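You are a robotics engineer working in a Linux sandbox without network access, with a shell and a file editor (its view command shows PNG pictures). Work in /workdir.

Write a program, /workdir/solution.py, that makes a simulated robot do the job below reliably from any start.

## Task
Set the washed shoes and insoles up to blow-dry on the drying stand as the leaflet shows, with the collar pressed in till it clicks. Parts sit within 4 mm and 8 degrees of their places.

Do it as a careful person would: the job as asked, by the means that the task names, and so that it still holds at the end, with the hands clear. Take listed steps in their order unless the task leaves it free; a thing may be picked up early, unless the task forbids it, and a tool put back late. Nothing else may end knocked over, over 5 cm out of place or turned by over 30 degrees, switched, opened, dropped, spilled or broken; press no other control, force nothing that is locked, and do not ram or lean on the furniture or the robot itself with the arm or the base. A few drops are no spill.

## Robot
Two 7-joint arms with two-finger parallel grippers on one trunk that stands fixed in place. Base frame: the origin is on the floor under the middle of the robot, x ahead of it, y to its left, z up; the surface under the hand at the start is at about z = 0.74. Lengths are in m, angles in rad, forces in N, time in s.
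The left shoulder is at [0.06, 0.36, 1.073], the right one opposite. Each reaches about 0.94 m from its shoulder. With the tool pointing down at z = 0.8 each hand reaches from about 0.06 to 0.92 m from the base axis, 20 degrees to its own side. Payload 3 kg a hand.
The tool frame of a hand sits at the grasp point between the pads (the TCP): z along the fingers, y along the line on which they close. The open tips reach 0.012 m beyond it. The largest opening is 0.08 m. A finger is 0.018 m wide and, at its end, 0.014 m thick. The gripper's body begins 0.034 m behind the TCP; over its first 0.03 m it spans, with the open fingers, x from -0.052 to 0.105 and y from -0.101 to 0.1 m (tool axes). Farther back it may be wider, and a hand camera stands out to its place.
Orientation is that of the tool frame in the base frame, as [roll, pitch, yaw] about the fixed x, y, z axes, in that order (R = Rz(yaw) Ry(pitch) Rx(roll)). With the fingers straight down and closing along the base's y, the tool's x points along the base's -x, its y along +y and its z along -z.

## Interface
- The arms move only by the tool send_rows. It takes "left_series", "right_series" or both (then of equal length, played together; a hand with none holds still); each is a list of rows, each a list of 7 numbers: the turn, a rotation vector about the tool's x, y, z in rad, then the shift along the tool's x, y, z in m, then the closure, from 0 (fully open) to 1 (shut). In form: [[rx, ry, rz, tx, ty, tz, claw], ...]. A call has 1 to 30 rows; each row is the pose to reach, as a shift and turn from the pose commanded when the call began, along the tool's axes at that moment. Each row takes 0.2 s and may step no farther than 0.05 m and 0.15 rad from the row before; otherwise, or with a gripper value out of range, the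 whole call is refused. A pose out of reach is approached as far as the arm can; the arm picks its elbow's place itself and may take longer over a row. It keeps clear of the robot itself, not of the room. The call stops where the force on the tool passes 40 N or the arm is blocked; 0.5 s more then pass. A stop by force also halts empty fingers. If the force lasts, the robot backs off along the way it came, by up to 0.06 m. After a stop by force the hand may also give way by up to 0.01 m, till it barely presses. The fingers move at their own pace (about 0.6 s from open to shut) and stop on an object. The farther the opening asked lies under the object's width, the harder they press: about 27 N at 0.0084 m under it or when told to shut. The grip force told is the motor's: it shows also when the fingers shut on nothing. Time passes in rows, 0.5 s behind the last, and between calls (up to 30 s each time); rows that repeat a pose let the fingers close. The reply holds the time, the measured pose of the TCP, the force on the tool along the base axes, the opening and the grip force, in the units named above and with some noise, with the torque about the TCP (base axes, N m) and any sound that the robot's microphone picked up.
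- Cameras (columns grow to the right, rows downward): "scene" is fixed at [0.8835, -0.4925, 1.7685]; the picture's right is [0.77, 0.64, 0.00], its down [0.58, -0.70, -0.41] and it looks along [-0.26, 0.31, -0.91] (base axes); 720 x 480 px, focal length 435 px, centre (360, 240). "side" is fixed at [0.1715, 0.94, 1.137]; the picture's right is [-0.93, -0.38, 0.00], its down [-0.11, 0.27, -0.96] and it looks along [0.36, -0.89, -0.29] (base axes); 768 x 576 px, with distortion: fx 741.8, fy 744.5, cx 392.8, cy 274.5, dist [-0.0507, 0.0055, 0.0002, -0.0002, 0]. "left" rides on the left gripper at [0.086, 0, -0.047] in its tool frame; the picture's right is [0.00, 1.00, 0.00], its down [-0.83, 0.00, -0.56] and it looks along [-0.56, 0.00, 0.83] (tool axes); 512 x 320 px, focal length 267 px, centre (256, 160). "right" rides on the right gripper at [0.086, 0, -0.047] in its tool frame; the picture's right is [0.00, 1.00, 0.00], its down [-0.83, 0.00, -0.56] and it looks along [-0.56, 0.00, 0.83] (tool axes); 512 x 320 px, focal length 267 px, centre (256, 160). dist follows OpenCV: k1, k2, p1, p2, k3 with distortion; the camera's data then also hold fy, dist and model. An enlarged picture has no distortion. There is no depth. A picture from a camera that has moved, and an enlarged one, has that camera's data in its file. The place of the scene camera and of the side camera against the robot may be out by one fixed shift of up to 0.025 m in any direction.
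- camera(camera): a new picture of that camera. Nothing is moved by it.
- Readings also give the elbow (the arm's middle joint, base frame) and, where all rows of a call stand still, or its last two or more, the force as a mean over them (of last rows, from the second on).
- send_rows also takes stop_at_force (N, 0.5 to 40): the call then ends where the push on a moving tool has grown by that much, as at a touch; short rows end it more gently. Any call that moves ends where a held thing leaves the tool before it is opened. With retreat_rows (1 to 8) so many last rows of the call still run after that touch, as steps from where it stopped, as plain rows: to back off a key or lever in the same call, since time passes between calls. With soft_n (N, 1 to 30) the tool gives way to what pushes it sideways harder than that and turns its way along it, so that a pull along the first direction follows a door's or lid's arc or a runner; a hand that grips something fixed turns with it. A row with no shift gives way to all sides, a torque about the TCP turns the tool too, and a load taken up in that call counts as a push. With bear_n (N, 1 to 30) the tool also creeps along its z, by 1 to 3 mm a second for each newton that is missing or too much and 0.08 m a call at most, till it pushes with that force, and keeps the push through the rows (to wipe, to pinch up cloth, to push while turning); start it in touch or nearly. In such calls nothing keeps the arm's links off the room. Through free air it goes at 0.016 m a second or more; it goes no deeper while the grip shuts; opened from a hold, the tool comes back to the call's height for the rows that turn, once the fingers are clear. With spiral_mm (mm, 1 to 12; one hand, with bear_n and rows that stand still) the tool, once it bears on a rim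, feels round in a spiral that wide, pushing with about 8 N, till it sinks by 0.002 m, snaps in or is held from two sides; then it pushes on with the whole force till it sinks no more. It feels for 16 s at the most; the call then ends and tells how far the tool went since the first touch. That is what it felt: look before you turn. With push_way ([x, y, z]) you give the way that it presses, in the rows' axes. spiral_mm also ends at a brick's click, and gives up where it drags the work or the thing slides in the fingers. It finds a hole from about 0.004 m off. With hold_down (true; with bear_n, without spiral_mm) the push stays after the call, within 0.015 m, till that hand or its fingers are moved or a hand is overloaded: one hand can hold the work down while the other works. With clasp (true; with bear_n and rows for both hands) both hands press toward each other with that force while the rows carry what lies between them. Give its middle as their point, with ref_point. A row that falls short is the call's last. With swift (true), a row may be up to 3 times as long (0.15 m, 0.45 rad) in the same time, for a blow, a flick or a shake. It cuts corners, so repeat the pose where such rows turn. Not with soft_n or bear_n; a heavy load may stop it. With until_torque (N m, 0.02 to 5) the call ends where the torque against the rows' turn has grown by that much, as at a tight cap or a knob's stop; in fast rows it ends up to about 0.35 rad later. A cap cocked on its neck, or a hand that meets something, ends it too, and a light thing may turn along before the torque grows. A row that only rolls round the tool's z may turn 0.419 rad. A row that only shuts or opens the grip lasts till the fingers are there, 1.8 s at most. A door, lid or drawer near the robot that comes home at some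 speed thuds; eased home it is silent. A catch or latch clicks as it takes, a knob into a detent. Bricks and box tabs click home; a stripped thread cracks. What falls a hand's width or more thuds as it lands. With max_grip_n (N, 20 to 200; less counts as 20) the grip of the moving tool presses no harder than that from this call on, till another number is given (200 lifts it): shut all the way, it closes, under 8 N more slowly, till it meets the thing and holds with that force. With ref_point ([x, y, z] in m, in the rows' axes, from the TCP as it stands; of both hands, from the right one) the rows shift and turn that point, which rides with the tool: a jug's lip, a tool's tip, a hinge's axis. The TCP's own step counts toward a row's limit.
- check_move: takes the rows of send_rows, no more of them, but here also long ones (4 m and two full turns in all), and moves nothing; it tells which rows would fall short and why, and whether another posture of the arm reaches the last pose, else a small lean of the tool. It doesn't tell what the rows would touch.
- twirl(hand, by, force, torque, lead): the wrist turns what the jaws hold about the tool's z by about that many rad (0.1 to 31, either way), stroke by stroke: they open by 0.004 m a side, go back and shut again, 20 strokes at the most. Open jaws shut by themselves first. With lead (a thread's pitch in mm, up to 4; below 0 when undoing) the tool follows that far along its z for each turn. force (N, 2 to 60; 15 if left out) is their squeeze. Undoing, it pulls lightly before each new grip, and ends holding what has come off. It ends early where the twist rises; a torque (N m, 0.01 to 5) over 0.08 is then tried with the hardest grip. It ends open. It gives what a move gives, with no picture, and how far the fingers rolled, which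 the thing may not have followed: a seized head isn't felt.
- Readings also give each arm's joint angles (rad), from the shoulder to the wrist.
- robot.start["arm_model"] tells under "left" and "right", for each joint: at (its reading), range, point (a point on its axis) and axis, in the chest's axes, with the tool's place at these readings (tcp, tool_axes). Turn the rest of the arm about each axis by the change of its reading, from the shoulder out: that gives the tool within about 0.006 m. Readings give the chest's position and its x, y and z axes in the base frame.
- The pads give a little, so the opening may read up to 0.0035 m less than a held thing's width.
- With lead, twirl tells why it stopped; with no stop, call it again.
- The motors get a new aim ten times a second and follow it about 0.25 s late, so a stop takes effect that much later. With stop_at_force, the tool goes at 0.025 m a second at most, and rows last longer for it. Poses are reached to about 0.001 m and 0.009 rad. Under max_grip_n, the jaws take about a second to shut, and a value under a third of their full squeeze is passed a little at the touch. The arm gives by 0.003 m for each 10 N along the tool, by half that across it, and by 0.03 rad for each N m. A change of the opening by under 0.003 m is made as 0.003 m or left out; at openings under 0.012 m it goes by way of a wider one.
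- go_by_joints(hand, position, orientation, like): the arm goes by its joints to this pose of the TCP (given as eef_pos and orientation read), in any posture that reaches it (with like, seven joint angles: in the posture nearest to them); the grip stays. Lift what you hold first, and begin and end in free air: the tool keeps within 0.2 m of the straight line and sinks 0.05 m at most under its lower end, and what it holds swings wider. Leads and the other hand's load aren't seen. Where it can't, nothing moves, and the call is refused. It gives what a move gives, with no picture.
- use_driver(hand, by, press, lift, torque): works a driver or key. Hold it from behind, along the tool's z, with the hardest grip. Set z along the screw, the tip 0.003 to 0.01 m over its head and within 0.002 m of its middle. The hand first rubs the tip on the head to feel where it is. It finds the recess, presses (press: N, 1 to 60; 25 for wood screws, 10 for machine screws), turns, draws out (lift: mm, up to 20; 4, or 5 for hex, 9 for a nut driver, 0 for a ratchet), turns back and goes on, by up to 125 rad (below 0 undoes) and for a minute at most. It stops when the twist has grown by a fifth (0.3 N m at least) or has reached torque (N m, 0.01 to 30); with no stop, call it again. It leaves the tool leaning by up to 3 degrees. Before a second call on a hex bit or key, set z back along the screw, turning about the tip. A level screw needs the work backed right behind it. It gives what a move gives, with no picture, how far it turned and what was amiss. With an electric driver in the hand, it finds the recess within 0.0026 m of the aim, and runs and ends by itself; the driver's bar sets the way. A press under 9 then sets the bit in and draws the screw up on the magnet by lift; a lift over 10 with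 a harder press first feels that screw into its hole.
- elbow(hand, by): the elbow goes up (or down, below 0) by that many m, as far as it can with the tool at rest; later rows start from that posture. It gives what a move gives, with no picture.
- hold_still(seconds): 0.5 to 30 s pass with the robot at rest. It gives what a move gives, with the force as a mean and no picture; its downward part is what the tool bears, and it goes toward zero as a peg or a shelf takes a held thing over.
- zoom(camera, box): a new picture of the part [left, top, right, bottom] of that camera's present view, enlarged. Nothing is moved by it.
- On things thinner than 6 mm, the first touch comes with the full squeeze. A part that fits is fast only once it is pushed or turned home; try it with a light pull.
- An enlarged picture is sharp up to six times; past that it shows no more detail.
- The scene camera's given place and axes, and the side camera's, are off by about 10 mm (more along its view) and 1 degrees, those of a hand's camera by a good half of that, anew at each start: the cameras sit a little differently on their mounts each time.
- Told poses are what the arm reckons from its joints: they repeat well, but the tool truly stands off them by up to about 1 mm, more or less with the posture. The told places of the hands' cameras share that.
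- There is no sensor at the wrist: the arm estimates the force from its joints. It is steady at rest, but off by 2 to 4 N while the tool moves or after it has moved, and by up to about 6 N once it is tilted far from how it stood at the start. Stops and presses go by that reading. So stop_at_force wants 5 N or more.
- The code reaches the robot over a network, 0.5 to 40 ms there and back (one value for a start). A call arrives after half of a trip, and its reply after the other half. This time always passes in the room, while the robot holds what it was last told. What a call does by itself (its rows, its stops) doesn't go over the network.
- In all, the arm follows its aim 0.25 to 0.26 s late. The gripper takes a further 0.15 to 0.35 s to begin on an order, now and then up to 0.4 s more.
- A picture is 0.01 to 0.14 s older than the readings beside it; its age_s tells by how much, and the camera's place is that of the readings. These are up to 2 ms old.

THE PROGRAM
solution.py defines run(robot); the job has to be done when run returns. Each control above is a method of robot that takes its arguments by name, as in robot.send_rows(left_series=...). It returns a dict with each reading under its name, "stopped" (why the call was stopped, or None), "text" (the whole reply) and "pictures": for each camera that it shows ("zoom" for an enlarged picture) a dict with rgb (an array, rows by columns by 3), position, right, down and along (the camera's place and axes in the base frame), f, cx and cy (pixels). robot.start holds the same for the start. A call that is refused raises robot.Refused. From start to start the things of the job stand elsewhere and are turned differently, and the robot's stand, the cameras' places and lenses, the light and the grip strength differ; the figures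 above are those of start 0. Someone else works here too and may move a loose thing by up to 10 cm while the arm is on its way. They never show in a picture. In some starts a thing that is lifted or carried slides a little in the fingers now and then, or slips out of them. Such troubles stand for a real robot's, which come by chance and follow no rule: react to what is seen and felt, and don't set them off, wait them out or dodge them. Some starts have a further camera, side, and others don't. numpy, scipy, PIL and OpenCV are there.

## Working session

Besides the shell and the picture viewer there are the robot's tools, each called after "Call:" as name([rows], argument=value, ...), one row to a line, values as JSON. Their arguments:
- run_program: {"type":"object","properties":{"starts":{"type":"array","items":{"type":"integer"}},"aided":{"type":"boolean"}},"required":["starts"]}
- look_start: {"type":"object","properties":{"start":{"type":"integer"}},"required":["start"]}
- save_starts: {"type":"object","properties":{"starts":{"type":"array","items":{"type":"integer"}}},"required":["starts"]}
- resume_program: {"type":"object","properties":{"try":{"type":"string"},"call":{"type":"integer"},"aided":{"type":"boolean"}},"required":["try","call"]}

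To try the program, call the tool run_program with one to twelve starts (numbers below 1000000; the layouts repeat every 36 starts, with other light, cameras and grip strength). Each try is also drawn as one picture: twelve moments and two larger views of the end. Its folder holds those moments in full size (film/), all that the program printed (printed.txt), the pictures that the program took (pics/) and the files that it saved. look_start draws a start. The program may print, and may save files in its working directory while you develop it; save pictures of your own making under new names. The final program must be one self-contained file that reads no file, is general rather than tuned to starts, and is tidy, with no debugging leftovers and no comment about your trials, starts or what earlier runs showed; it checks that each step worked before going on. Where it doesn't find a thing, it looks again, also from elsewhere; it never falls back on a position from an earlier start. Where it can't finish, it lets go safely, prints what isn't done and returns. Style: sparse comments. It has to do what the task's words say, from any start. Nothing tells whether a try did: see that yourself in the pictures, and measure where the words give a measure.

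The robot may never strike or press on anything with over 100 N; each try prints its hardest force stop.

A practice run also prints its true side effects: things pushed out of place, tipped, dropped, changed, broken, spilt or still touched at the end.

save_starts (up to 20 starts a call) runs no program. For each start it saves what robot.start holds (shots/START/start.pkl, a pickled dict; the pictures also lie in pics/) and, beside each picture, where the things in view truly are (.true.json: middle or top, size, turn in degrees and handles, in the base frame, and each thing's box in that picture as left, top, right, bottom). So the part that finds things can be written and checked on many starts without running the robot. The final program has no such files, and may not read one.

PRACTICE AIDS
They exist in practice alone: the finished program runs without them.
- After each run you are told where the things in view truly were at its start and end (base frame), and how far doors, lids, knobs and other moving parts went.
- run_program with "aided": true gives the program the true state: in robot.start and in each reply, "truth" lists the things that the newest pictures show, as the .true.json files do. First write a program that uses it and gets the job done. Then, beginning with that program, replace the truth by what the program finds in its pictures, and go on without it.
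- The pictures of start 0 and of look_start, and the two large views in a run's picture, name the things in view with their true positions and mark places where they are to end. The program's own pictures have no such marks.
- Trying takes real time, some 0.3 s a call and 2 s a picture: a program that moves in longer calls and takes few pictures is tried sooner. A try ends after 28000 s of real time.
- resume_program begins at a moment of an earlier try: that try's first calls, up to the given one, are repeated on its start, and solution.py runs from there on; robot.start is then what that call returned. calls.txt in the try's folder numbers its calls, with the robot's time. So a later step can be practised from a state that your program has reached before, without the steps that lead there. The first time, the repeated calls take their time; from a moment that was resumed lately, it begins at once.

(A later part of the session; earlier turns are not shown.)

Call:
run_program(starts=[354,355,356,357,358,359,360,361,362,363,364,365])

```text
start 354: the program ran to its end; ended at 1147 s after 786 calls; force stops 0; side effects: none; picture: runs/092_start354/film.png
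truly, at the start (base frame, m): drying stand middle [0.662, -0.09, 0.761], turned -93.0 degrees; washed green shoe middle [0.386, 0.125, 0.774], turned -154.0 degrees; washed insole middle [0.729, 0.241, 0.782], turned -85.0 degrees; pipe joiner middle [0.928, -0.293, 0.771], turned -167.0 degrees; air spout middle [0.505, -0.511, 0.768], turned 129.0 degrees; washed green shoe middle [0.637, 0.218, 0.774], turned -85.0 degrees; washed insole middle [0.769, 0.244, 0.782], turned -85.0 degrees; pipe joiner middle [0.442, -0.246, 0.771], turned -148.0 degrees; air spout middle [0.412, -0.144, 0.768], turned -1.0 degrees; scent cartridge middle [0.586, -0.357, 0.751], turned 10.0 degrees; travel hair dryer middle [0.718, -0.382, 0.817], turned -89.0 degrees; dryer collar middle [0.507, -0.344, 0.76], turned -177.0 degrees; wooden dryer holder middle [0.717, -0.337, 0.758], turned -89.0 degrees
truly, at the end (base frame, m): drying stand middle [0.662, -0.09, 0.761], turned -93.0 degrees; washed green shoe middle [0.708, -0.033, 0.786], turned -93.0 degrees; washed insole middle [0.561, -0.025, 0.784], turned -93.0 degrees; pipe joiner middle [0.615, -0.156, 0.789], turned 178.0 degrees; air spout middle [0.705, -0.12, 0.822], turned -93.0 degrees; washed green shoe middle [0.622, -0.029, 0.786], turned -92.0 degrees; washed insole middle [0.765, -0.034, 0.784], turned -93.0 degrees; pipe joiner middle [0.703, -0.159, 0.789], turned -149.0 degrees; air spout middle [0.617, -0.116, 0.822], turned -92.0 degrees; scent cartridge middle [0.655, -0.223, 0.769], turned 87.0 degrees; travel hair dryer middle [0.653, -0.266, 0.855], turned -93.0 degrees; dryer collar middle [0.656, -0.222, 0.794], turned -147.0 degrees; wooden dryer holder middle [0.708, -0.339, 0.758], turned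 -88.0 degrees
All parts are in place.

start 355: the program ran to its end; ended at 727 s after 565 calls; force stops 0; side effects: none; picture: runs/092_start355/film.png
truly, at the start (base frame, m): drying stand middle [0.651, 0.057, 0.761], turned -97.0 degrees; washed green shoe middle [0.383, 0.369, 0.774], turned 133.0 degrees; washed insole middle [0.722, 0.382, 0.782], turned -88.0 degrees; pipe joiner middle [0.515, -0.23, 0.771], turned -33.0 degrees; air spout middle [0.609, -0.25, 0.768], turned 85.0 degrees; washed green shoe middle [0.576, 0.351, 0.774], turned -94.0 degrees; washed insole middle [0.762, 0.383, 0.782], turned -88.0 degrees; pipe joiner middle [0.517, -0.447, 0.771], turned 68.0 degrees; air spout middle [0.411, -0.18, 0.768], turned -73.0 degrees; scent cartridge middle [0.389, -0.064, 0.751], turned -52.0 degrees; travel hair dryer middle [0.721, -0.332, 0.761], turned 72.0 degrees; dryer collar middle [0.478, -0.327, 0.76], turned -155.0 degrees; wooden dryer holder middle [0.738, -0.19, 0.758], turned -90.0 degrees; wooden insole holder middle [0.743, 0.383, 0.76], turned -88.0 degrees; leaflet middle [0.917, 0.093, 0.873], turned -95.0 degrees
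truly, at the end (base frame, m): drying stand middle [0.651, 0.058, 0.761], turned -97.0 degrees; washed green shoe middle [0.616, 0.122, 0.786], turned -97.0 degrees; washed insole middle [0.555, 0.129, 0.784], turned -97.0 degrees; pipe joiner middle [0.687, -0.015, 0.789], turned -28.0 degrees; air spout middle [0.603, 0.035, 0.822], turned -96.0 degrees; washed green shoe middle [0.701, 0.111, 0.786], turned -97.0 degrees; washed insole middle [0.758, 0.105, 0.784], turned -97.0 degrees; pipe joiner middle [0.599, -0.004, 0.789], turned 112.0 degrees; air spout middle [0.691, 0.024, 0.822], turned -96.0 degrees; scent cartridge middle [0.635, -0.074, 0.769], turned -97.0 degrees; travel hair dryer middle [0.63, -0.117, 0.856], turned -97.0 degrees; dryer collar middle [0.635, -0.074, 0.794], turned -142.0 degrees
All parts are in place.

start 356: the program ran to its end; ended at 1452 s after 1082 calls; force stops 0; side effects: none; picture: runs/092_start356/film.png
truly, at the start (base frame, m): drying stand middle [0.619, 0.052, 0.761], turned -86.0 degrees; washed green shoe middle [0.446, 0.335, 0.774], turned -7.0 degrees; washed insole middle [0.718, 0.354, 0.782], turned -88.0 degrees; pipe joiner middle [0.412, -0.001, 0.771], turned 165.0 degrees; air spout middle [0.635, -0.204, 0.768], turned -78.0 degrees; washed green shoe middle [0.632, 0.404, 0.774], turned -106.0 degrees; washed insole middle [0.758, 0.355, 0.782], turned -88.0 degrees; pipe joiner middle [0.517, -0.18, 0.771], turned 51.0 degrees; air spout middle [0.36, -0.282, 0.768], turned 29.0 degrees; scent cartridge middle [0.487, -0.292, 0.751], turned -52.0 degrees; travel hair dryer middle [0.826, -0.262, 0.762], turned -134.0 degrees; dryer collar middle [0.573, -0.312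, 0.76], turned -133.0 degrees; wooden insole holder middle [0.739, 0.354, 0.76], turned -88.0 degrees; leaflet middle [0.902, 0.147, 0.873], turned -88.0 degrees; wooden dryer holder middle [0.738, -0.19, 0.758], turned -90.0 degrees
truly, at the end (base frame, m): drying stand middle [0.62, 0.052, 0.761], turned -86.0 degrees; washed green shoe middle [0.66, 0.114, 0.786], turned -85.0 degrees; washed insole middle [0.719, 0.12, 0.784], turned -86.0 degrees; pipe joiner middle [0.668, -0.012, 0.789], turned -175.0 degrees; air spout middle [0.665, 0.027, 0.822], turned -86.0 degrees; washed green shoe middle [0.572, 0.107, 0.786], turned -86.0 degrees; washed insole middle [0.512, 0.106, 0.784], turned -86.0 degrees; pipe joiner middle [0.581, -0.018, 0.789], turned 60.0 degrees; air spout middle [0.579, 0.022, 0.822], turned -87.0 degrees; scent cartridge middle [0.629, -0.079, 0.769], turned -86.0 degrees; travel hair dryer middle [0.632, -0.123, 0.856], turned -86.0 degrees; dryer collar middle [0.628, -0.08, 0.794], turned -107.0 degrees
All parts are in place.

start 357: the program ran to its end; ended at 897 s after 658 calls; force stops 0; side effects: none; picture: runs/092_start357/film.png
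truly, at the start (base frame, m): drying stand middle [0.634, 0.011, 0.761], turned -97.0 degrees; washed green shoe middle [0.337, 0.288, 0.774], turned 60.0 degrees; washed insole middle [0.687, 0.315, 0.782], turned -88.0 degrees; pipe joiner middle [0.602, -0.353, 0.771], turned -27.0 degrees; air spout middle [0.579, -0.254, 0.768], turned 127.0 degrees; washed green shoe middle [0.552, 0.332, 0.774], turned 72.0 degrees; washed insole middle [0.727, 0.316, 0.782], turned -88.0 degrees; pipe joiner middle [0.439, -0.216, 0.771], turned -176.0 degrees; air spout middle [0.615, -0.447, 0.768], turned -93.0 degrees; scent cartridge middle [0.399, -0.141, 0.751], turned 59.0 degrees; travel hair dryer middle [0.792, -0.409, 0.761], turned 67.0 degrees; dryer collar middle [0.491, -0.424, 0.76], turned -63.0 degrees; wooden insole holder middle [0.709, 0.315, 0.76], turned -88.0 degrees; leaflet middle [0.909, 0.053, 0.873], turned -95.0 degrees; wooden dryer holder middle [0.738, -0.24, 0.758], turned -90.0 degrees
truly, at the end (base frame, m): drying stand middle [0.634, 0.011, 0.761], turned -97.0 degrees; washed green shoe middle [0.599, 0.076, 0.786], turned -97.0 degrees; washed insole middle [0.538, 0.083, 0.784], turned -97.0 degrees; pipe joiner middle [0.67, -0.061, 0.789], turned -4.0 degrees; air spout middle [0.588, -0.011, 0.822], turned -97.0 degrees; washed green shoe middle [0.686, 0.065, 0.786], turned -97.0 degrees; washed insole middle [0.745, 0.058, 0.784], turned -97.0 degrees; pipe joiner middle [0.583, -0.05, 0.789], turned -176.0 degrees; air spout middle [0.675, -0.022, 0.823], turned -97.0 degrees; scent cartridge middle [0.619, -0.12, 0.769], turned 83.0 degrees; travel hair dryer middle [0.614, -0.164, 0.855], turned -96.0 degrees; dryer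 collar middle [0.619, -0.12, 0.794], turned -85.0 degrees
All parts are in place.

start 358: the program ran to its end; ended at 830 s after 670 calls; force stops 0; side effects: none; picture: runs/092_start358/film.png
truly, at the start (base frame, m): drying stand middle [0.721, 0.106, 0.761], turned -93.0 degrees; washed green shoe middle [0.474, 0.34, 0.774], turned 50.0 degrees; washed insole middle [0.899, 0.422, 0.782], turned -87.0 degrees; pipe joiner middle [0.458, -0.098, 0.771], turned 98.0 degrees; air spout middle [0.648, -0.162, 0.768], turned -112.0 degrees; washed green shoe middle [0.749, 0.428, 0.774], turned -61.0 degrees; washed insole middle [0.939, 0.424, 0.782], turned -87.0 degrees; pipe joiner middle [0.557, -0.064, 0.771], turned -135.0 degrees; air spout middle [0.741, -0.169, 0.768], turned -117.0 degrees; scent cartridge middle [0.436, -0.23, 0.751], turned 1.0 degrees; travel hair dryer middle [0.845, -0.235, 0.817], turned -95.0 degrees; dryer collar middle [0.72, -0.279, 0.76], turned 90.0 degrees; wooden dryer holder middle [0.848, -0.19, 0.758], turned -95.0 degrees
truly, at the end (base frame, m): drying stand middle [0.721, 0.106, 0.761], turned -93.0 degrees; washed green shoe middle [0.68, 0.169, 0.786], turned -93.0 degrees; washed insole middle [0.824, 0.162, 0.784], turned -93.0 degrees; pipe joiner middle [0.674, 0.041, 0.789], turned 93.0 degrees; air spout middle [0.764, 0.076, 0.822], turned -93.0 degrees; washed green shoe middle [0.768, 0.164, 0.786], turned -93.0 degrees; washed insole middle [0.62, 0.171, 0.784], turned -93.0 degrees; pipe joiner middle [0.762, 0.037, 0.789], turned -116.0 degrees; air spout middle [0.675, 0.08, 0.822], turned -92.0 degrees; scent cartridge middle [0.715, -0.025, 0.769], turned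 87.0 degrees; travel hair dryer middle [0.713, -0.07, 0.855], turned -92.0 degrees; dryer collar middle [0.715, -0.026, 0.794], turned 115.0 degrees
All parts are in place.

start 359: the program ran to its end; ended at 829 s after 592 calls; force stops 0; side effects: none; picture: runs/092_start359/film.png
truly, at the start (base frame, m): drying stand middle [0.717, -0.037, 0.761], turned -90.0 degrees; washed green shoe middle [0.45, 0.243, 0.774], turned 116.0 degrees; washed insole middle [0.776, 0.276, 0.782], turned -86.0 degrees; pipe joiner middle [0.467, 0.009, 0.771], turned -171.0 degrees; air spout middle [0.633, -0.296, 0.768], turned 127.0 degrees; washed green shoe middle [0.652, 0.301, 0.774], turned -82.0 degrees; washed insole middle [0.816, 0.279, 0.782], turned -86.0 degrees; pipe joiner middle [0.508, -0.243, 0.771], turned 110.0 degrees; air spout middle [0.416, -0.254, 0.768], turned 86.0 degrees; scent cartridge middle [0.519, -0.501, 0.751], turned 180.0 degrees; travel hair dryer middle [0.809, -0.435, 0.761], turned 93.0 degrees; dryer collar middle [0.621, -0.475, 0.76], turned -163.0 degrees; wooden insole holder middle [0.798, 0.278, 0.76], turned -86.0 degrees; wooden dryer holder middle [0.788, -0.29, 0.758], turned -90.0 degrees
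truly, at the end (base frame, m): drying stand middle [0.717, -0.037, 0.761], turned -90.0 degrees; washed green shoe middle [0.674, 0.023, 0.786], turned -90.0 degrees; washed insole middle [0.613, 0.021, 0.784], turned -90.0 degrees; pipe joiner middle [0.673, -0.105, 0.789], turned -155.0 degrees; air spout middle [0.762, -0.065, 0.822], turned -90.0 degrees; washed green shoe middle [0.761, 0.023, 0.786], turned -90.0 degrees; washed insole middle [0.817, 0.023, 0.784], turned -90.0 degrees; pipe joiner middle [0.762, -0.104, 0.789], turned 101.0 degrees; air spout middle [0.672, -0.065, 0.822], turned -88.0 degrees; scent cartridge middle [0.718, -0.169, 0.769], turned -90.0 degrees; travel hair dryer middle [0.717, -0.214, 0.855], turned -91.0 degrees; dryer collar middle [0.718, -0.169, 0.794], turned -124.0 degrees
All parts are in place.

start 360: the program ran to its end; ended at 921 s after 620 calls; force stops 0; side effects: air dryer is still touched; picture: runs/092_start360/film.png
truly, at the start (base frame, m): drying stand middle [0.454, 0.006, 0.761], turned 167.0 degrees; washed green shoe middle [0.485, 0.388, 0.774], turned 102.0 degrees; washed insole middle [0.673, 0.359, 0.782], turned -83.0 degrees; pipe joiner middle [0.561, -0.199, 0.771], turned 19.0 degrees; air spout middle [0.573, -0.433, 0.768], turned -80.0 degrees; washed green shoe middle [0.514, 0.221, 0.774], turned 5.0 degrees; washed insole middle [0.712, 0.363, 0.782], turned -83.0 degrees; pipe joiner middle [0.362, -0.224, 0.771], turned -17.0 degrees; air spout middle [0.717, -0.106, 0.768], turned -76.0 degrees; scent cartridge middle [0.513, -0.264, 0.751], turned -13.0 degrees; travel hair dryer middle [0.813, -0.38, 0.761], turned 40.0 degrees; dryer collar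 middle [0.733, -0.448, 0.76], turned 90.0 degrees; wooden insole holder middle [0.694, 0.361, 0.76], turned -83.0 degrees; wooden dryer holder middle [0.738, -0.24, 0.758], turned -90.0 degrees; leaflet middle [0.894, 0.035, 0.873], turned -88.0 degrees
truly, at the end (base frame, m): drying stand middle [0.454, 0.006, 0.761], turned 167.0 degrees; washed green shoe middle [0.502, -0.049, 0.786], turned 167.0 degrees; washed insole middle [0.49, -0.109, 0.784], turned 167.0 degrees; pipe joiner middle [0.399, 0.064, 0.789], turned 66.0 degrees; air spout middle [0.417, -0.032, 0.822], turned 164.0 degrees; washed green shoe middle [0.523, 0.036, 0.786], turned 167.0 degrees; washed insole middle [0.536, 0.094, 0.784], turned 168.0 degrees; pipe joiner middle [0.379, -0.021, 0.789], turned 43.0 degrees; air spout middle [0.438, 0.059, 0.822], turned 172.0 degrees; scent cartridge middle [0.327, 0.035, 0.769], turned 167.0 degrees; travel hair dryer middle [0.196, 0.045, 0.723], turned -131.0 degrees; dryer collar middle [0.244, -0.021, 0.768], turned 34.0 degrees
Cannot go on: the dryer cannot be found
Not in place: collar, dryer

start 361: the program ran to its end; ended at 913 s after 640 calls; force stops 0; side effects: none; picture: runs/092_start361/film.png
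truly, at the start (base frame, m): drying stand middle [0.676, -0.043, 0.761], turned -94.0 degrees; washed green shoe middle [0.442, 0.276, 0.774], turned 86.0 degrees; washed insole middle [0.764, 0.294, 0.782], turned -93.0 degrees; pipe joiner middle [0.627, -0.291, 0.771], turned 7.0 degrees; air spout middle [0.588, -0.534, 0.768], turned -28.0 degrees; washed green shoe middle [0.639, 0.277, 0.774], turned -63.0 degrees; washed insole middle [0.804, 0.292, 0.782], turned -93.0 degrees; pipe joiner middle [0.45, -0.309, 0.771], turned 118.0 degrees; air spout middle [0.467, -0.064, 0.768], turned 178.0 degrees; scent cartridge middle [0.538, -0.296, 0.751], turned 53.0 degrees; travel hair dryer middle [0.765, -0.454, 0.761], turned 96.0 degrees; dryer collar middle [0.591, -0.429, 0.76], turned -85.0 degrees; wooden insole holder middle [0.785, 0.293, 0.76], turned -93.0 degrees; leaflet middle [0.917, -0.04, 0.873], turned -90.0 degrees; wooden dryer holder middle [0.738, -0.29, 0.758], turned -90.0 degrees
truly, at the end (base frame, m): drying stand middle [0.676, -0.043, 0.761], turned -94.0 degrees; washed green shoe middle [0.636, 0.018, 0.786], turned -94.0 degrees; washed insole middle [0.576, 0.022, 0.784], turned -94.0 degrees; pipe joiner middle [0.716, -0.113, 0.789], turned 20.0 degrees; air spout middle [0.631, -0.069, 0.822], turned -94.0 degrees; washed green shoe middle [0.725, 0.013, 0.786], turned -94.0 degrees; washed insole middle [0.78, 0.01, 0.784], turned -94.0 degrees; pipe joiner middle [0.629, -0.108, 0.789], turned 128.0 degrees; air spout middle [0.718, -0.074, 0.822], turned -93.0 degrees; scent cartridge middle [0.669, -0.176, 0.769], turned 87.0 degrees; travel hair dryer middle [0.665, -0.219, 0.855], turned -94.0 degrees; dryer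 collar middle [0.668, -0.175, 0.794], turned -56.0 degrees
All parts are in place.

start 362: the program ran to its end; ended at 741 s after 547 calls; force stops 0; side effects: none; picture: runs/092_start362/film.png
truly, at the start (base frame, m): drying stand middle [0.727, -0.035, 0.761], turned -91.0 degrees; washed green shoe middle [0.507, 0.276, 0.774], turned -135.0 degrees; washed insole middle [0.816, 0.253, 0.782], turned -89.0 degrees; pipe joiner middle [0.454, -0.32, 0.771], turned -40.0 degrees; air spout middle [0.638, -0.35, 0.768], turned 144.0 degrees; washed green shoe middle [0.697, 0.286, 0.774], turned -69.0 degrees; washed insole middle [0.856, 0.254, 0.782], turned -89.0 degrees; pipe joiner middle [0.542, 0.038, 0.771], turned 123.0 degrees; air spout middle [0.887, -0.465, 0.768], turned 172.0 degrees; scent cartridge middle [0.638, -0.456, 0.751], turned -72.0 degrees; travel hair dryer middle [0.847, -0.333, 0.817], turned -82.0 degrees; dryer collar middle [0.516, -0.164, 0.76], turned -56.0 degrees
truly, at the end (base frame, m): drying stand middle [0.727, -0.035, 0.761], turned -91.0 degrees; washed green shoe middle [0.685, 0.026, 0.786], turned -90.0 degrees; washed insole middle [0.828, 0.025, 0.784], turned -91.0 degrees; pipe joiner middle [0.771, -0.103, 0.789], turned -29.0 degrees; air spout middle [0.772, -0.063, 0.822], turned -92.0 degrees; washed green shoe middle [0.772, 0.024, 0.786], turned -90.0 degrees; washed insole middle [0.625, 0.026, 0.784], turned -91.0 degrees; pipe joiner middle [0.683, -0.101, 0.789], turned 123.0 degrees; air spout middle [0.683, -0.062, 0.822], turned -90.0 degrees; scent cartridge middle [0.725, -0.167, 0.769], turned -91.0 degrees; travel hair dryer middle [0.724, -0.211, 0.855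], turned -91.0 degrees; dryer collar middle [0.726, -0.167, 0.794], turned -55.0 degrees
All parts are in place.

start 363: the program ran to its end; ended at 887 s after 700 calls; force stops 0; side effects: none; picture: runs/092_start363/film.png
truly, at the start (base frame, m): drying stand middle [0.628, 0.055, 0.761], turned -89.0 degrees; washed green shoe middle [0.455, 0.346, 0.774], turned -42.0 degrees; washed insole middle [0.716, 0.365, 0.782], turned -90.0 degrees; pipe joiner middle [0.576, -0.216, 0.771], turned -150.0 degrees; air spout middle [0.386, -0.192, 0.768], turned 3.0 degrees; washed green shoe middle [0.625, 0.352, 0.774], turned -85.0 degrees; washed insole middle [0.756, 0.365, 0.782], turned -90.0 degrees; pipe joiner middle [0.499, -0.254, 0.771], turned 63.0 degrees; air spout middle [0.663, -0.268, 0.768], turned 93.0 degrees; scent cartridge middle [0.364, -0.265, 0.751], turned -36.0 degrees; travel hair dryer middle [0.762, -0.275, 0.817], turned -117.0 degrees; dryer collar middle [0.427, 0.084, 0.76], turned 47.0 degrees; wooden dryer holder middle [0.782, -0.235, 0.758], turned -117.0 degrees; wooden insole holder middle [0.738, 0.365, 0.76], turned -90.0 degrees; leaflet middle [0.93, 0.08, 0.873], turned -90.0 degrees
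truly, at the end (base frame, m): drying stand middle [0.628, 0.055, 0.761], turned -89.0 degrees; washed green shoe middle [0.67, 0.115, 0.786], turned -88.0 degrees; washed insole middle [0.524, 0.112, 0.784], turned -88.0 degrees; pipe joiner middle [0.586, -0.014, 0.789], turned -128.0 degrees; air spout middle [0.673, 0.028, 0.822], turned -89.0 degrees; washed green shoe middle [0.584, 0.115, 0.786], turned -89.0 degrees; washed insole middle [0.73, 0.118, 0.784], turned -89.0 degrees; pipe joiner middle [0.674, -0.011, 0.789], turned 80.0 degrees; air spout middle [0.584, 0.025, 0.822], turned -87.0 degrees; scent cartridge middle [0.63, -0.078, 0.769], turned -89.0 degrees; travel hair dryer middle [0.633, -0.122, 0.855], turned -87.0 degrees; dryer collar middle [0.631, -0.077, 0.794], turned -10.0 degrees
All parts are in place.

start 364: the program ran to its end; ended at 882 s after 647 calls; force stops 0; side effects: none; picture: runs/092_start364/film.png
truly, at the start (base frame, m): drying stand middle [0.749, -0.039, 0.761], turned -81.0 degrees; washed green shoe middle [0.601, 0.28, 0.774], turned 116.0 degrees; washed insole middle [0.822, 0.296, 0.782], turned -91.0 degrees; pipe joiner middle [0.551, -0.071, 0.771], turned -138.0 degrees; air spout middle [0.654, -0.336, 0.768], turned -71.0 degrees; washed green shoe middle [0.75, 0.288, 0.774], turned -84.0 degrees; washed insole middle [0.862, 0.295, 0.782], turned -91.0 degrees; pipe joiner middle [0.55, -0.387, 0.771], turned 38.0 degrees; air spout middle [0.736, -0.327, 0.768], turned -112.0 degrees; scent cartridge middle [0.436, -0.193, 0.751], turned 66.0 degrees; travel hair dryer middle [0.903, -0.373, 0.761], turned 73.0 degrees; dryer collar middle [0.755, -0.499, 0.76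], turned -135.0 degrees; wooden dryer holder middle [0.838, -0.29, 0.758], turned -90.0 degrees
truly, at the end (base frame, m): drying stand middle [0.749, -0.039, 0.761], turned -81.0 degrees; washed green shoe middle [0.696, 0.012, 0.786], turned -81.0 degrees; washed insole middle [0.839, 0.035, 0.784], turned -81.0 degrees; pipe joiner middle [0.804, -0.099, 0.789], turned -150.0 degrees; air spout middle [0.798, -0.06, 0.822], turned -81.0 degrees; washed green shoe middle [0.785, 0.026, 0.786], turned -81.0 degrees; washed insole middle [0.637, 0.004, 0.784], turned -81.0 degrees; pipe joiner middle [0.717, -0.112, 0.789], turned 65.0 degrees; air spout middle [0.711, -0.073, 0.822], turned -81.0 degrees; scent cartridge middle [0.77, -0.17, 0.769], turned 99.0 degrees; travel hair dryer middle [0.777, -0.214, 0.855], turned -81.0 degrees; dryer collar middle [0.77, -0.169, 0.794], turned -86.0 degrees
All parts are in place.

start 365: the program ran to its end; ended at 1249 s after 954 calls; force stops 0; side effects: none; picture: runs/092_start365/film.png
truly, at the start (base frame, m): drying stand middle [0.733, 0.125, 0.761], turned -89.0 degrees; washed green shoe middle [0.466, 0.356, 0.774], turned 3.0 degrees; washed insole middle [0.827, 0.414, 0.782], turned -88.0 degrees; pipe joiner middle [0.643, -0.152, 0.771], turned 50.0 degrees; air spout middle [0.783, -0.276, 0.768], turned 114.0 degrees; washed green shoe middle [0.718, 0.459, 0.774], turned -95.0 degrees; washed insole middle [0.867, 0.416, 0.782], turned -88.0 degrees; pipe joiner middle [0.648, -0.268, 0.771], turned -163.0 degrees; air spout middle [0.749, -0.113, 0.768], turned -89.0 degrees; scent cartridge middle [0.572, -0.117, 0.751], turned -109.0 degrees; travel hair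 dryer middle [0.975, -0.282, 0.762], turned -34.0 degrees; dryer collar middle [0.566, -0.322, 0.76], turned -137.0 degrees; wooden insole holder middle [0.848, 0.415, 0.76], turned -88.0 degrees; wooden dryer holder middle [0.838, -0.14, 0.758], turned -90.0 degrees
truly, at the end (base frame, m): drying stand middle [0.734, 0.125, 0.761], turned -89.0 degrees; washed green shoe middle [0.777, 0.186, 0.786], turned -89.0 degrees; washed insole middle [0.836, 0.186, 0.784], turned -89.0 degrees; pipe joiner middle [0.778, 0.058, 0.789], turned 67.0 degrees; air spout middle [0.691, 0.097, 0.822], turned -90.0 degrees; washed green shoe middle [0.689, 0.184, 0.786], turned -89.0 degrees; washed insole middle [0.629, 0.183, 0.784], turned -89.0 degrees; pipe joiner middle [0.691, 0.058, 0.789], turned -145.0 degrees; air spout middle [0.779, 0.098, 0.822], turned -91.0 degrees; scent cartridge middle [0.736, -0.008, 0.769], turned -89.0 degrees; travel hair dryer middle [0.736, -0.051, 0.855], turned -89.0 degrees; dryer collar middle [0.735, -0.007, 0.794], turned -105.0 degrees
All parts are in place.
```

View /workdir/runs/092_start360/film.png

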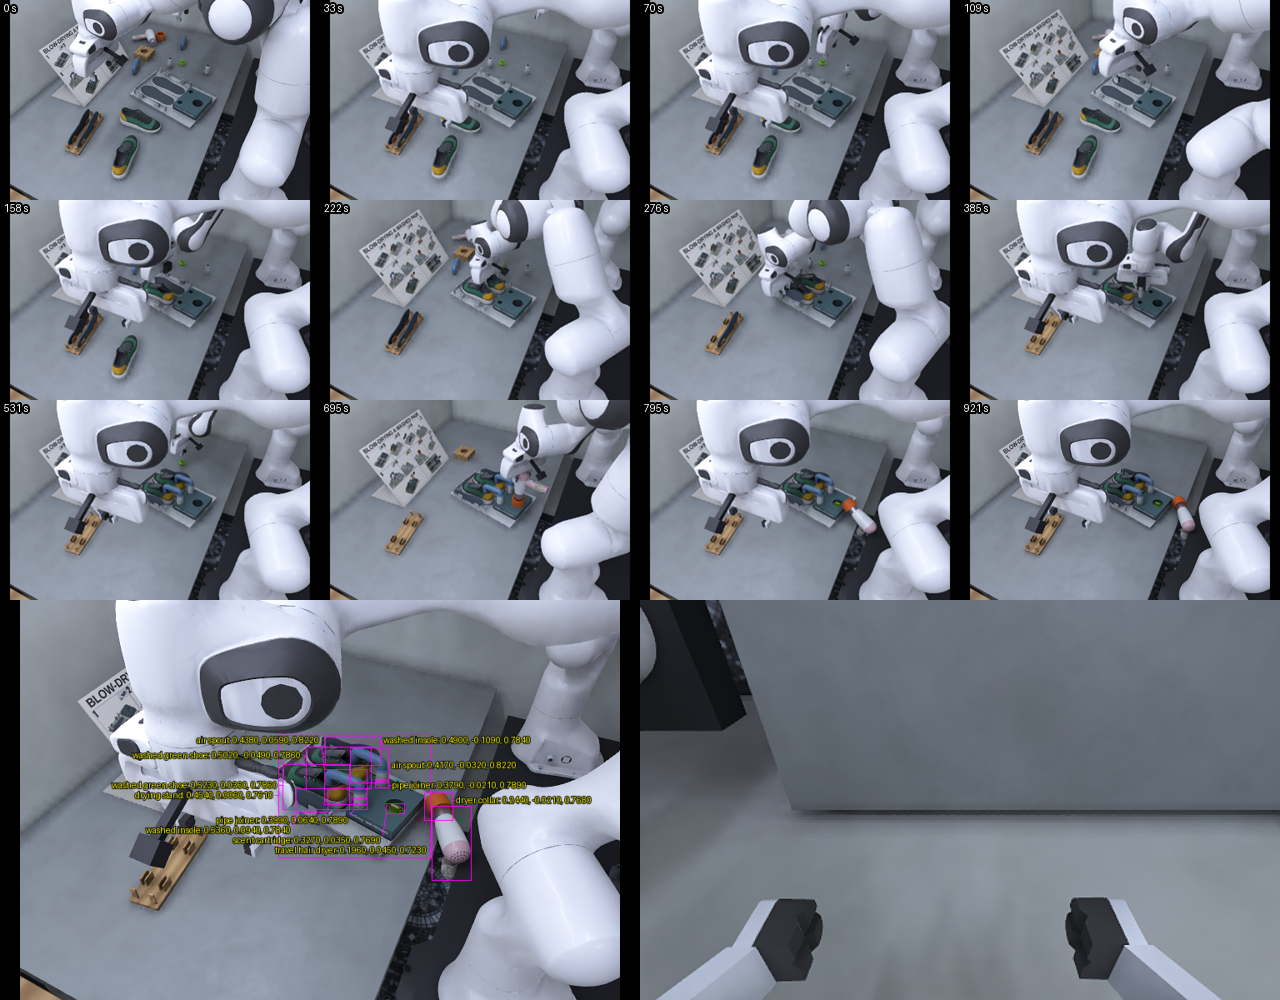

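```bash
cd /workdir && ls runs/092_start360 runs/092_start360/film; ls runs/092_start360/pics | tail -60 | grep png | tr '\n' ' '; tail -150 runs/092_start360/calls.txt | cut -c1-220
```

```text
runs/092_start360:
calls.txt
film
film.png
pics
printed.txt
solution.py

runs/092_start360/film:
00_0s.png
01_33s.png
02_70s.png
03_109s.png
04_158s.png
05_222s.png
06_276s.png
07_385s.png
08_531s.png
09_695s.png
10_795s.png
11_921s.png
549_left.png 562_left.png 563_left.png 567_left.png 570_left.png 572_left.png 576_left.png 578_left.png 580_left.png 583_left.png 590_right.png 593_right.png 596_right.png 600_right.png 609_left.png 612_left.png 614_left.png 618_left.png 624_right.png 627_right.png 630_right.png 634_right.png 638_left.png 642_left.png 644_left.png 648_left.png 655_right.png 659_right.png 662_right.png 667_right.png 471 643.2 s send_rows
472 645.1 s send_rows
473 647.6 s send_rows
474 648.3 s send_rows
475 651.6 s send_rows
476 653.7 s send_rows
477 653.7 s camera
478 659.3 s send_rows
479 660.2 s send_rows
480 661.1 s send_rows
481 664.0 s send_rows
482 666.0 s send_rows
483 666.0 s camera
484 667.9 s send_rows
485 670.0 s send_rows
486 672.0 s send_rows
487 673.9 s send_rows
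488 675.8 s send_rows
489 676.5 s send_rows
490 679.3 s send_rows
491 681.8 s send_rows
492 683.1 s go_by_joints
493 684.0 s send_rows
494 684.0 s camera
495 684.1 s camera
496 687.0 s send_rows
497 687.9 s send_rows
498 688.8 s send_rows
499 689.7 s send_rows
500 689.7 s camera
501 689.8 s camera
502 691.9 s send_rows
503 692.8 s send_rows
504 693.7 s send_rows
505 694.6 s send_rows
506 697.1 s send_rows
507 699.2 s send_rows
508 701.3 s send_rows
509 702.9 s send_rows
510 704.5 s send_rows
511 706.0 s send_rows
512 708.1 s send_rows
513 708.1 s camera
514 708.6 s camera
515 712.1 s send_rows
516 714.6 s send_rows
517 716.3 s send_rows
518 716.3 s camera
519 718.9 s send_rows
520 719.8 s send_rows
521 719.8 s camera
522 722.0 s send_rows
523 722.0 s camera
524 747.9 s send_rows
525 749.4 s go_by_joints
526 749.4 s camera
527 751.9 s send_rows
528 751.9 s camera
529 754.5 s send_rows
530 754.5 s camera
531 757.1 s send_rows
532 758.4 s go_by_joints
533 758.4 s camera
534 760.4 s send_rows
535 762.9 s send_rows
536 765.0 s send_rows
537 767.1 s send_rows
538 768.3 s go_by_joints
539 769.6 s send_rows
540 769.6 s camera
541 771.8 s send_rows
542 772.7 s send_rows
543 772.7 s camera
544 774.7 s send_rows
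545 775.9 s send_rows
546 776.0 s camera
547 777.9 s send_rows
548 779.8 s send_rows
549 781.7 s send_rows
550 781.8 s camera
551 795.3 s send_rows
552 797.2 s send_rows
553 799.3 s send_rows
554 801.4 s send_rows
555 803.3 s send_rows
556 805.5 s send_rows
557 806.8 s go_by_joints
558 806.8 s camera
559 809.4 s send_rows
560 810.3 s send_rows
561 810.3 s camera
562 812.8 s send_rows
563 812.9 s camera
564 816.2 s send_rows
565 817.8 s send_rows
566 819.1 s go_by_joints
567 819.2 s camera
568 821.8 s send_rows
569 824.2 s send_rows
570 826.5 s send_rows
571 828.4 s send_rows
572 829.7 s go_by_joints
573 829.7 s camera
574 831.9 s send_rows
575 833.3 s send_rows
576 833.3 s camera
577 835.3 s send_rows
578 836.4 s send_rows
579 836.4 s camera
580 838.4 s send_rows
581 839.9 s send_rows
582 839.9 s camera
583 854.6 s send_rows
584 856.8 s send_rows
585 859.1 s send_rows
586 859.1 s camera
587 861.7 s send_rows
588 863.2 s go_by_joints
589 863.9 s send_rows
590 864.0 s camera
591 866.7 s send_rows
592 866.7 s camera
593 869.2 s send_rows
594 870.1 s send_rows
595 871.5 s go_by_joints
596 871.5 s camera
597 873.6 s send_rows
598 876.0 s send_rows
599 878.3 s send_rows
600 880.4 s send_rows
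601 881.5 s go_by_joints
602 882.2 s send_rows
603 882.2 s camera
604 884.7 s send_rows
605 885.8 s send_rows
606 885.8 s camera
607 887.7 s send_rows
608 888.6 s send_rows
609 888.6 s camera
610 890.6 s send_rows
611 892.7 s send_rows
612 894.6 s send_rows
613 895.9 s send_rows
614 895.9 s camera
615 912.5 s send_rows
616 914.5 s send_rows
617 916.4 s send_rows
618 918.5 s send_rows
619 920.6 s send_rows
620 921.5 s send_rows
```

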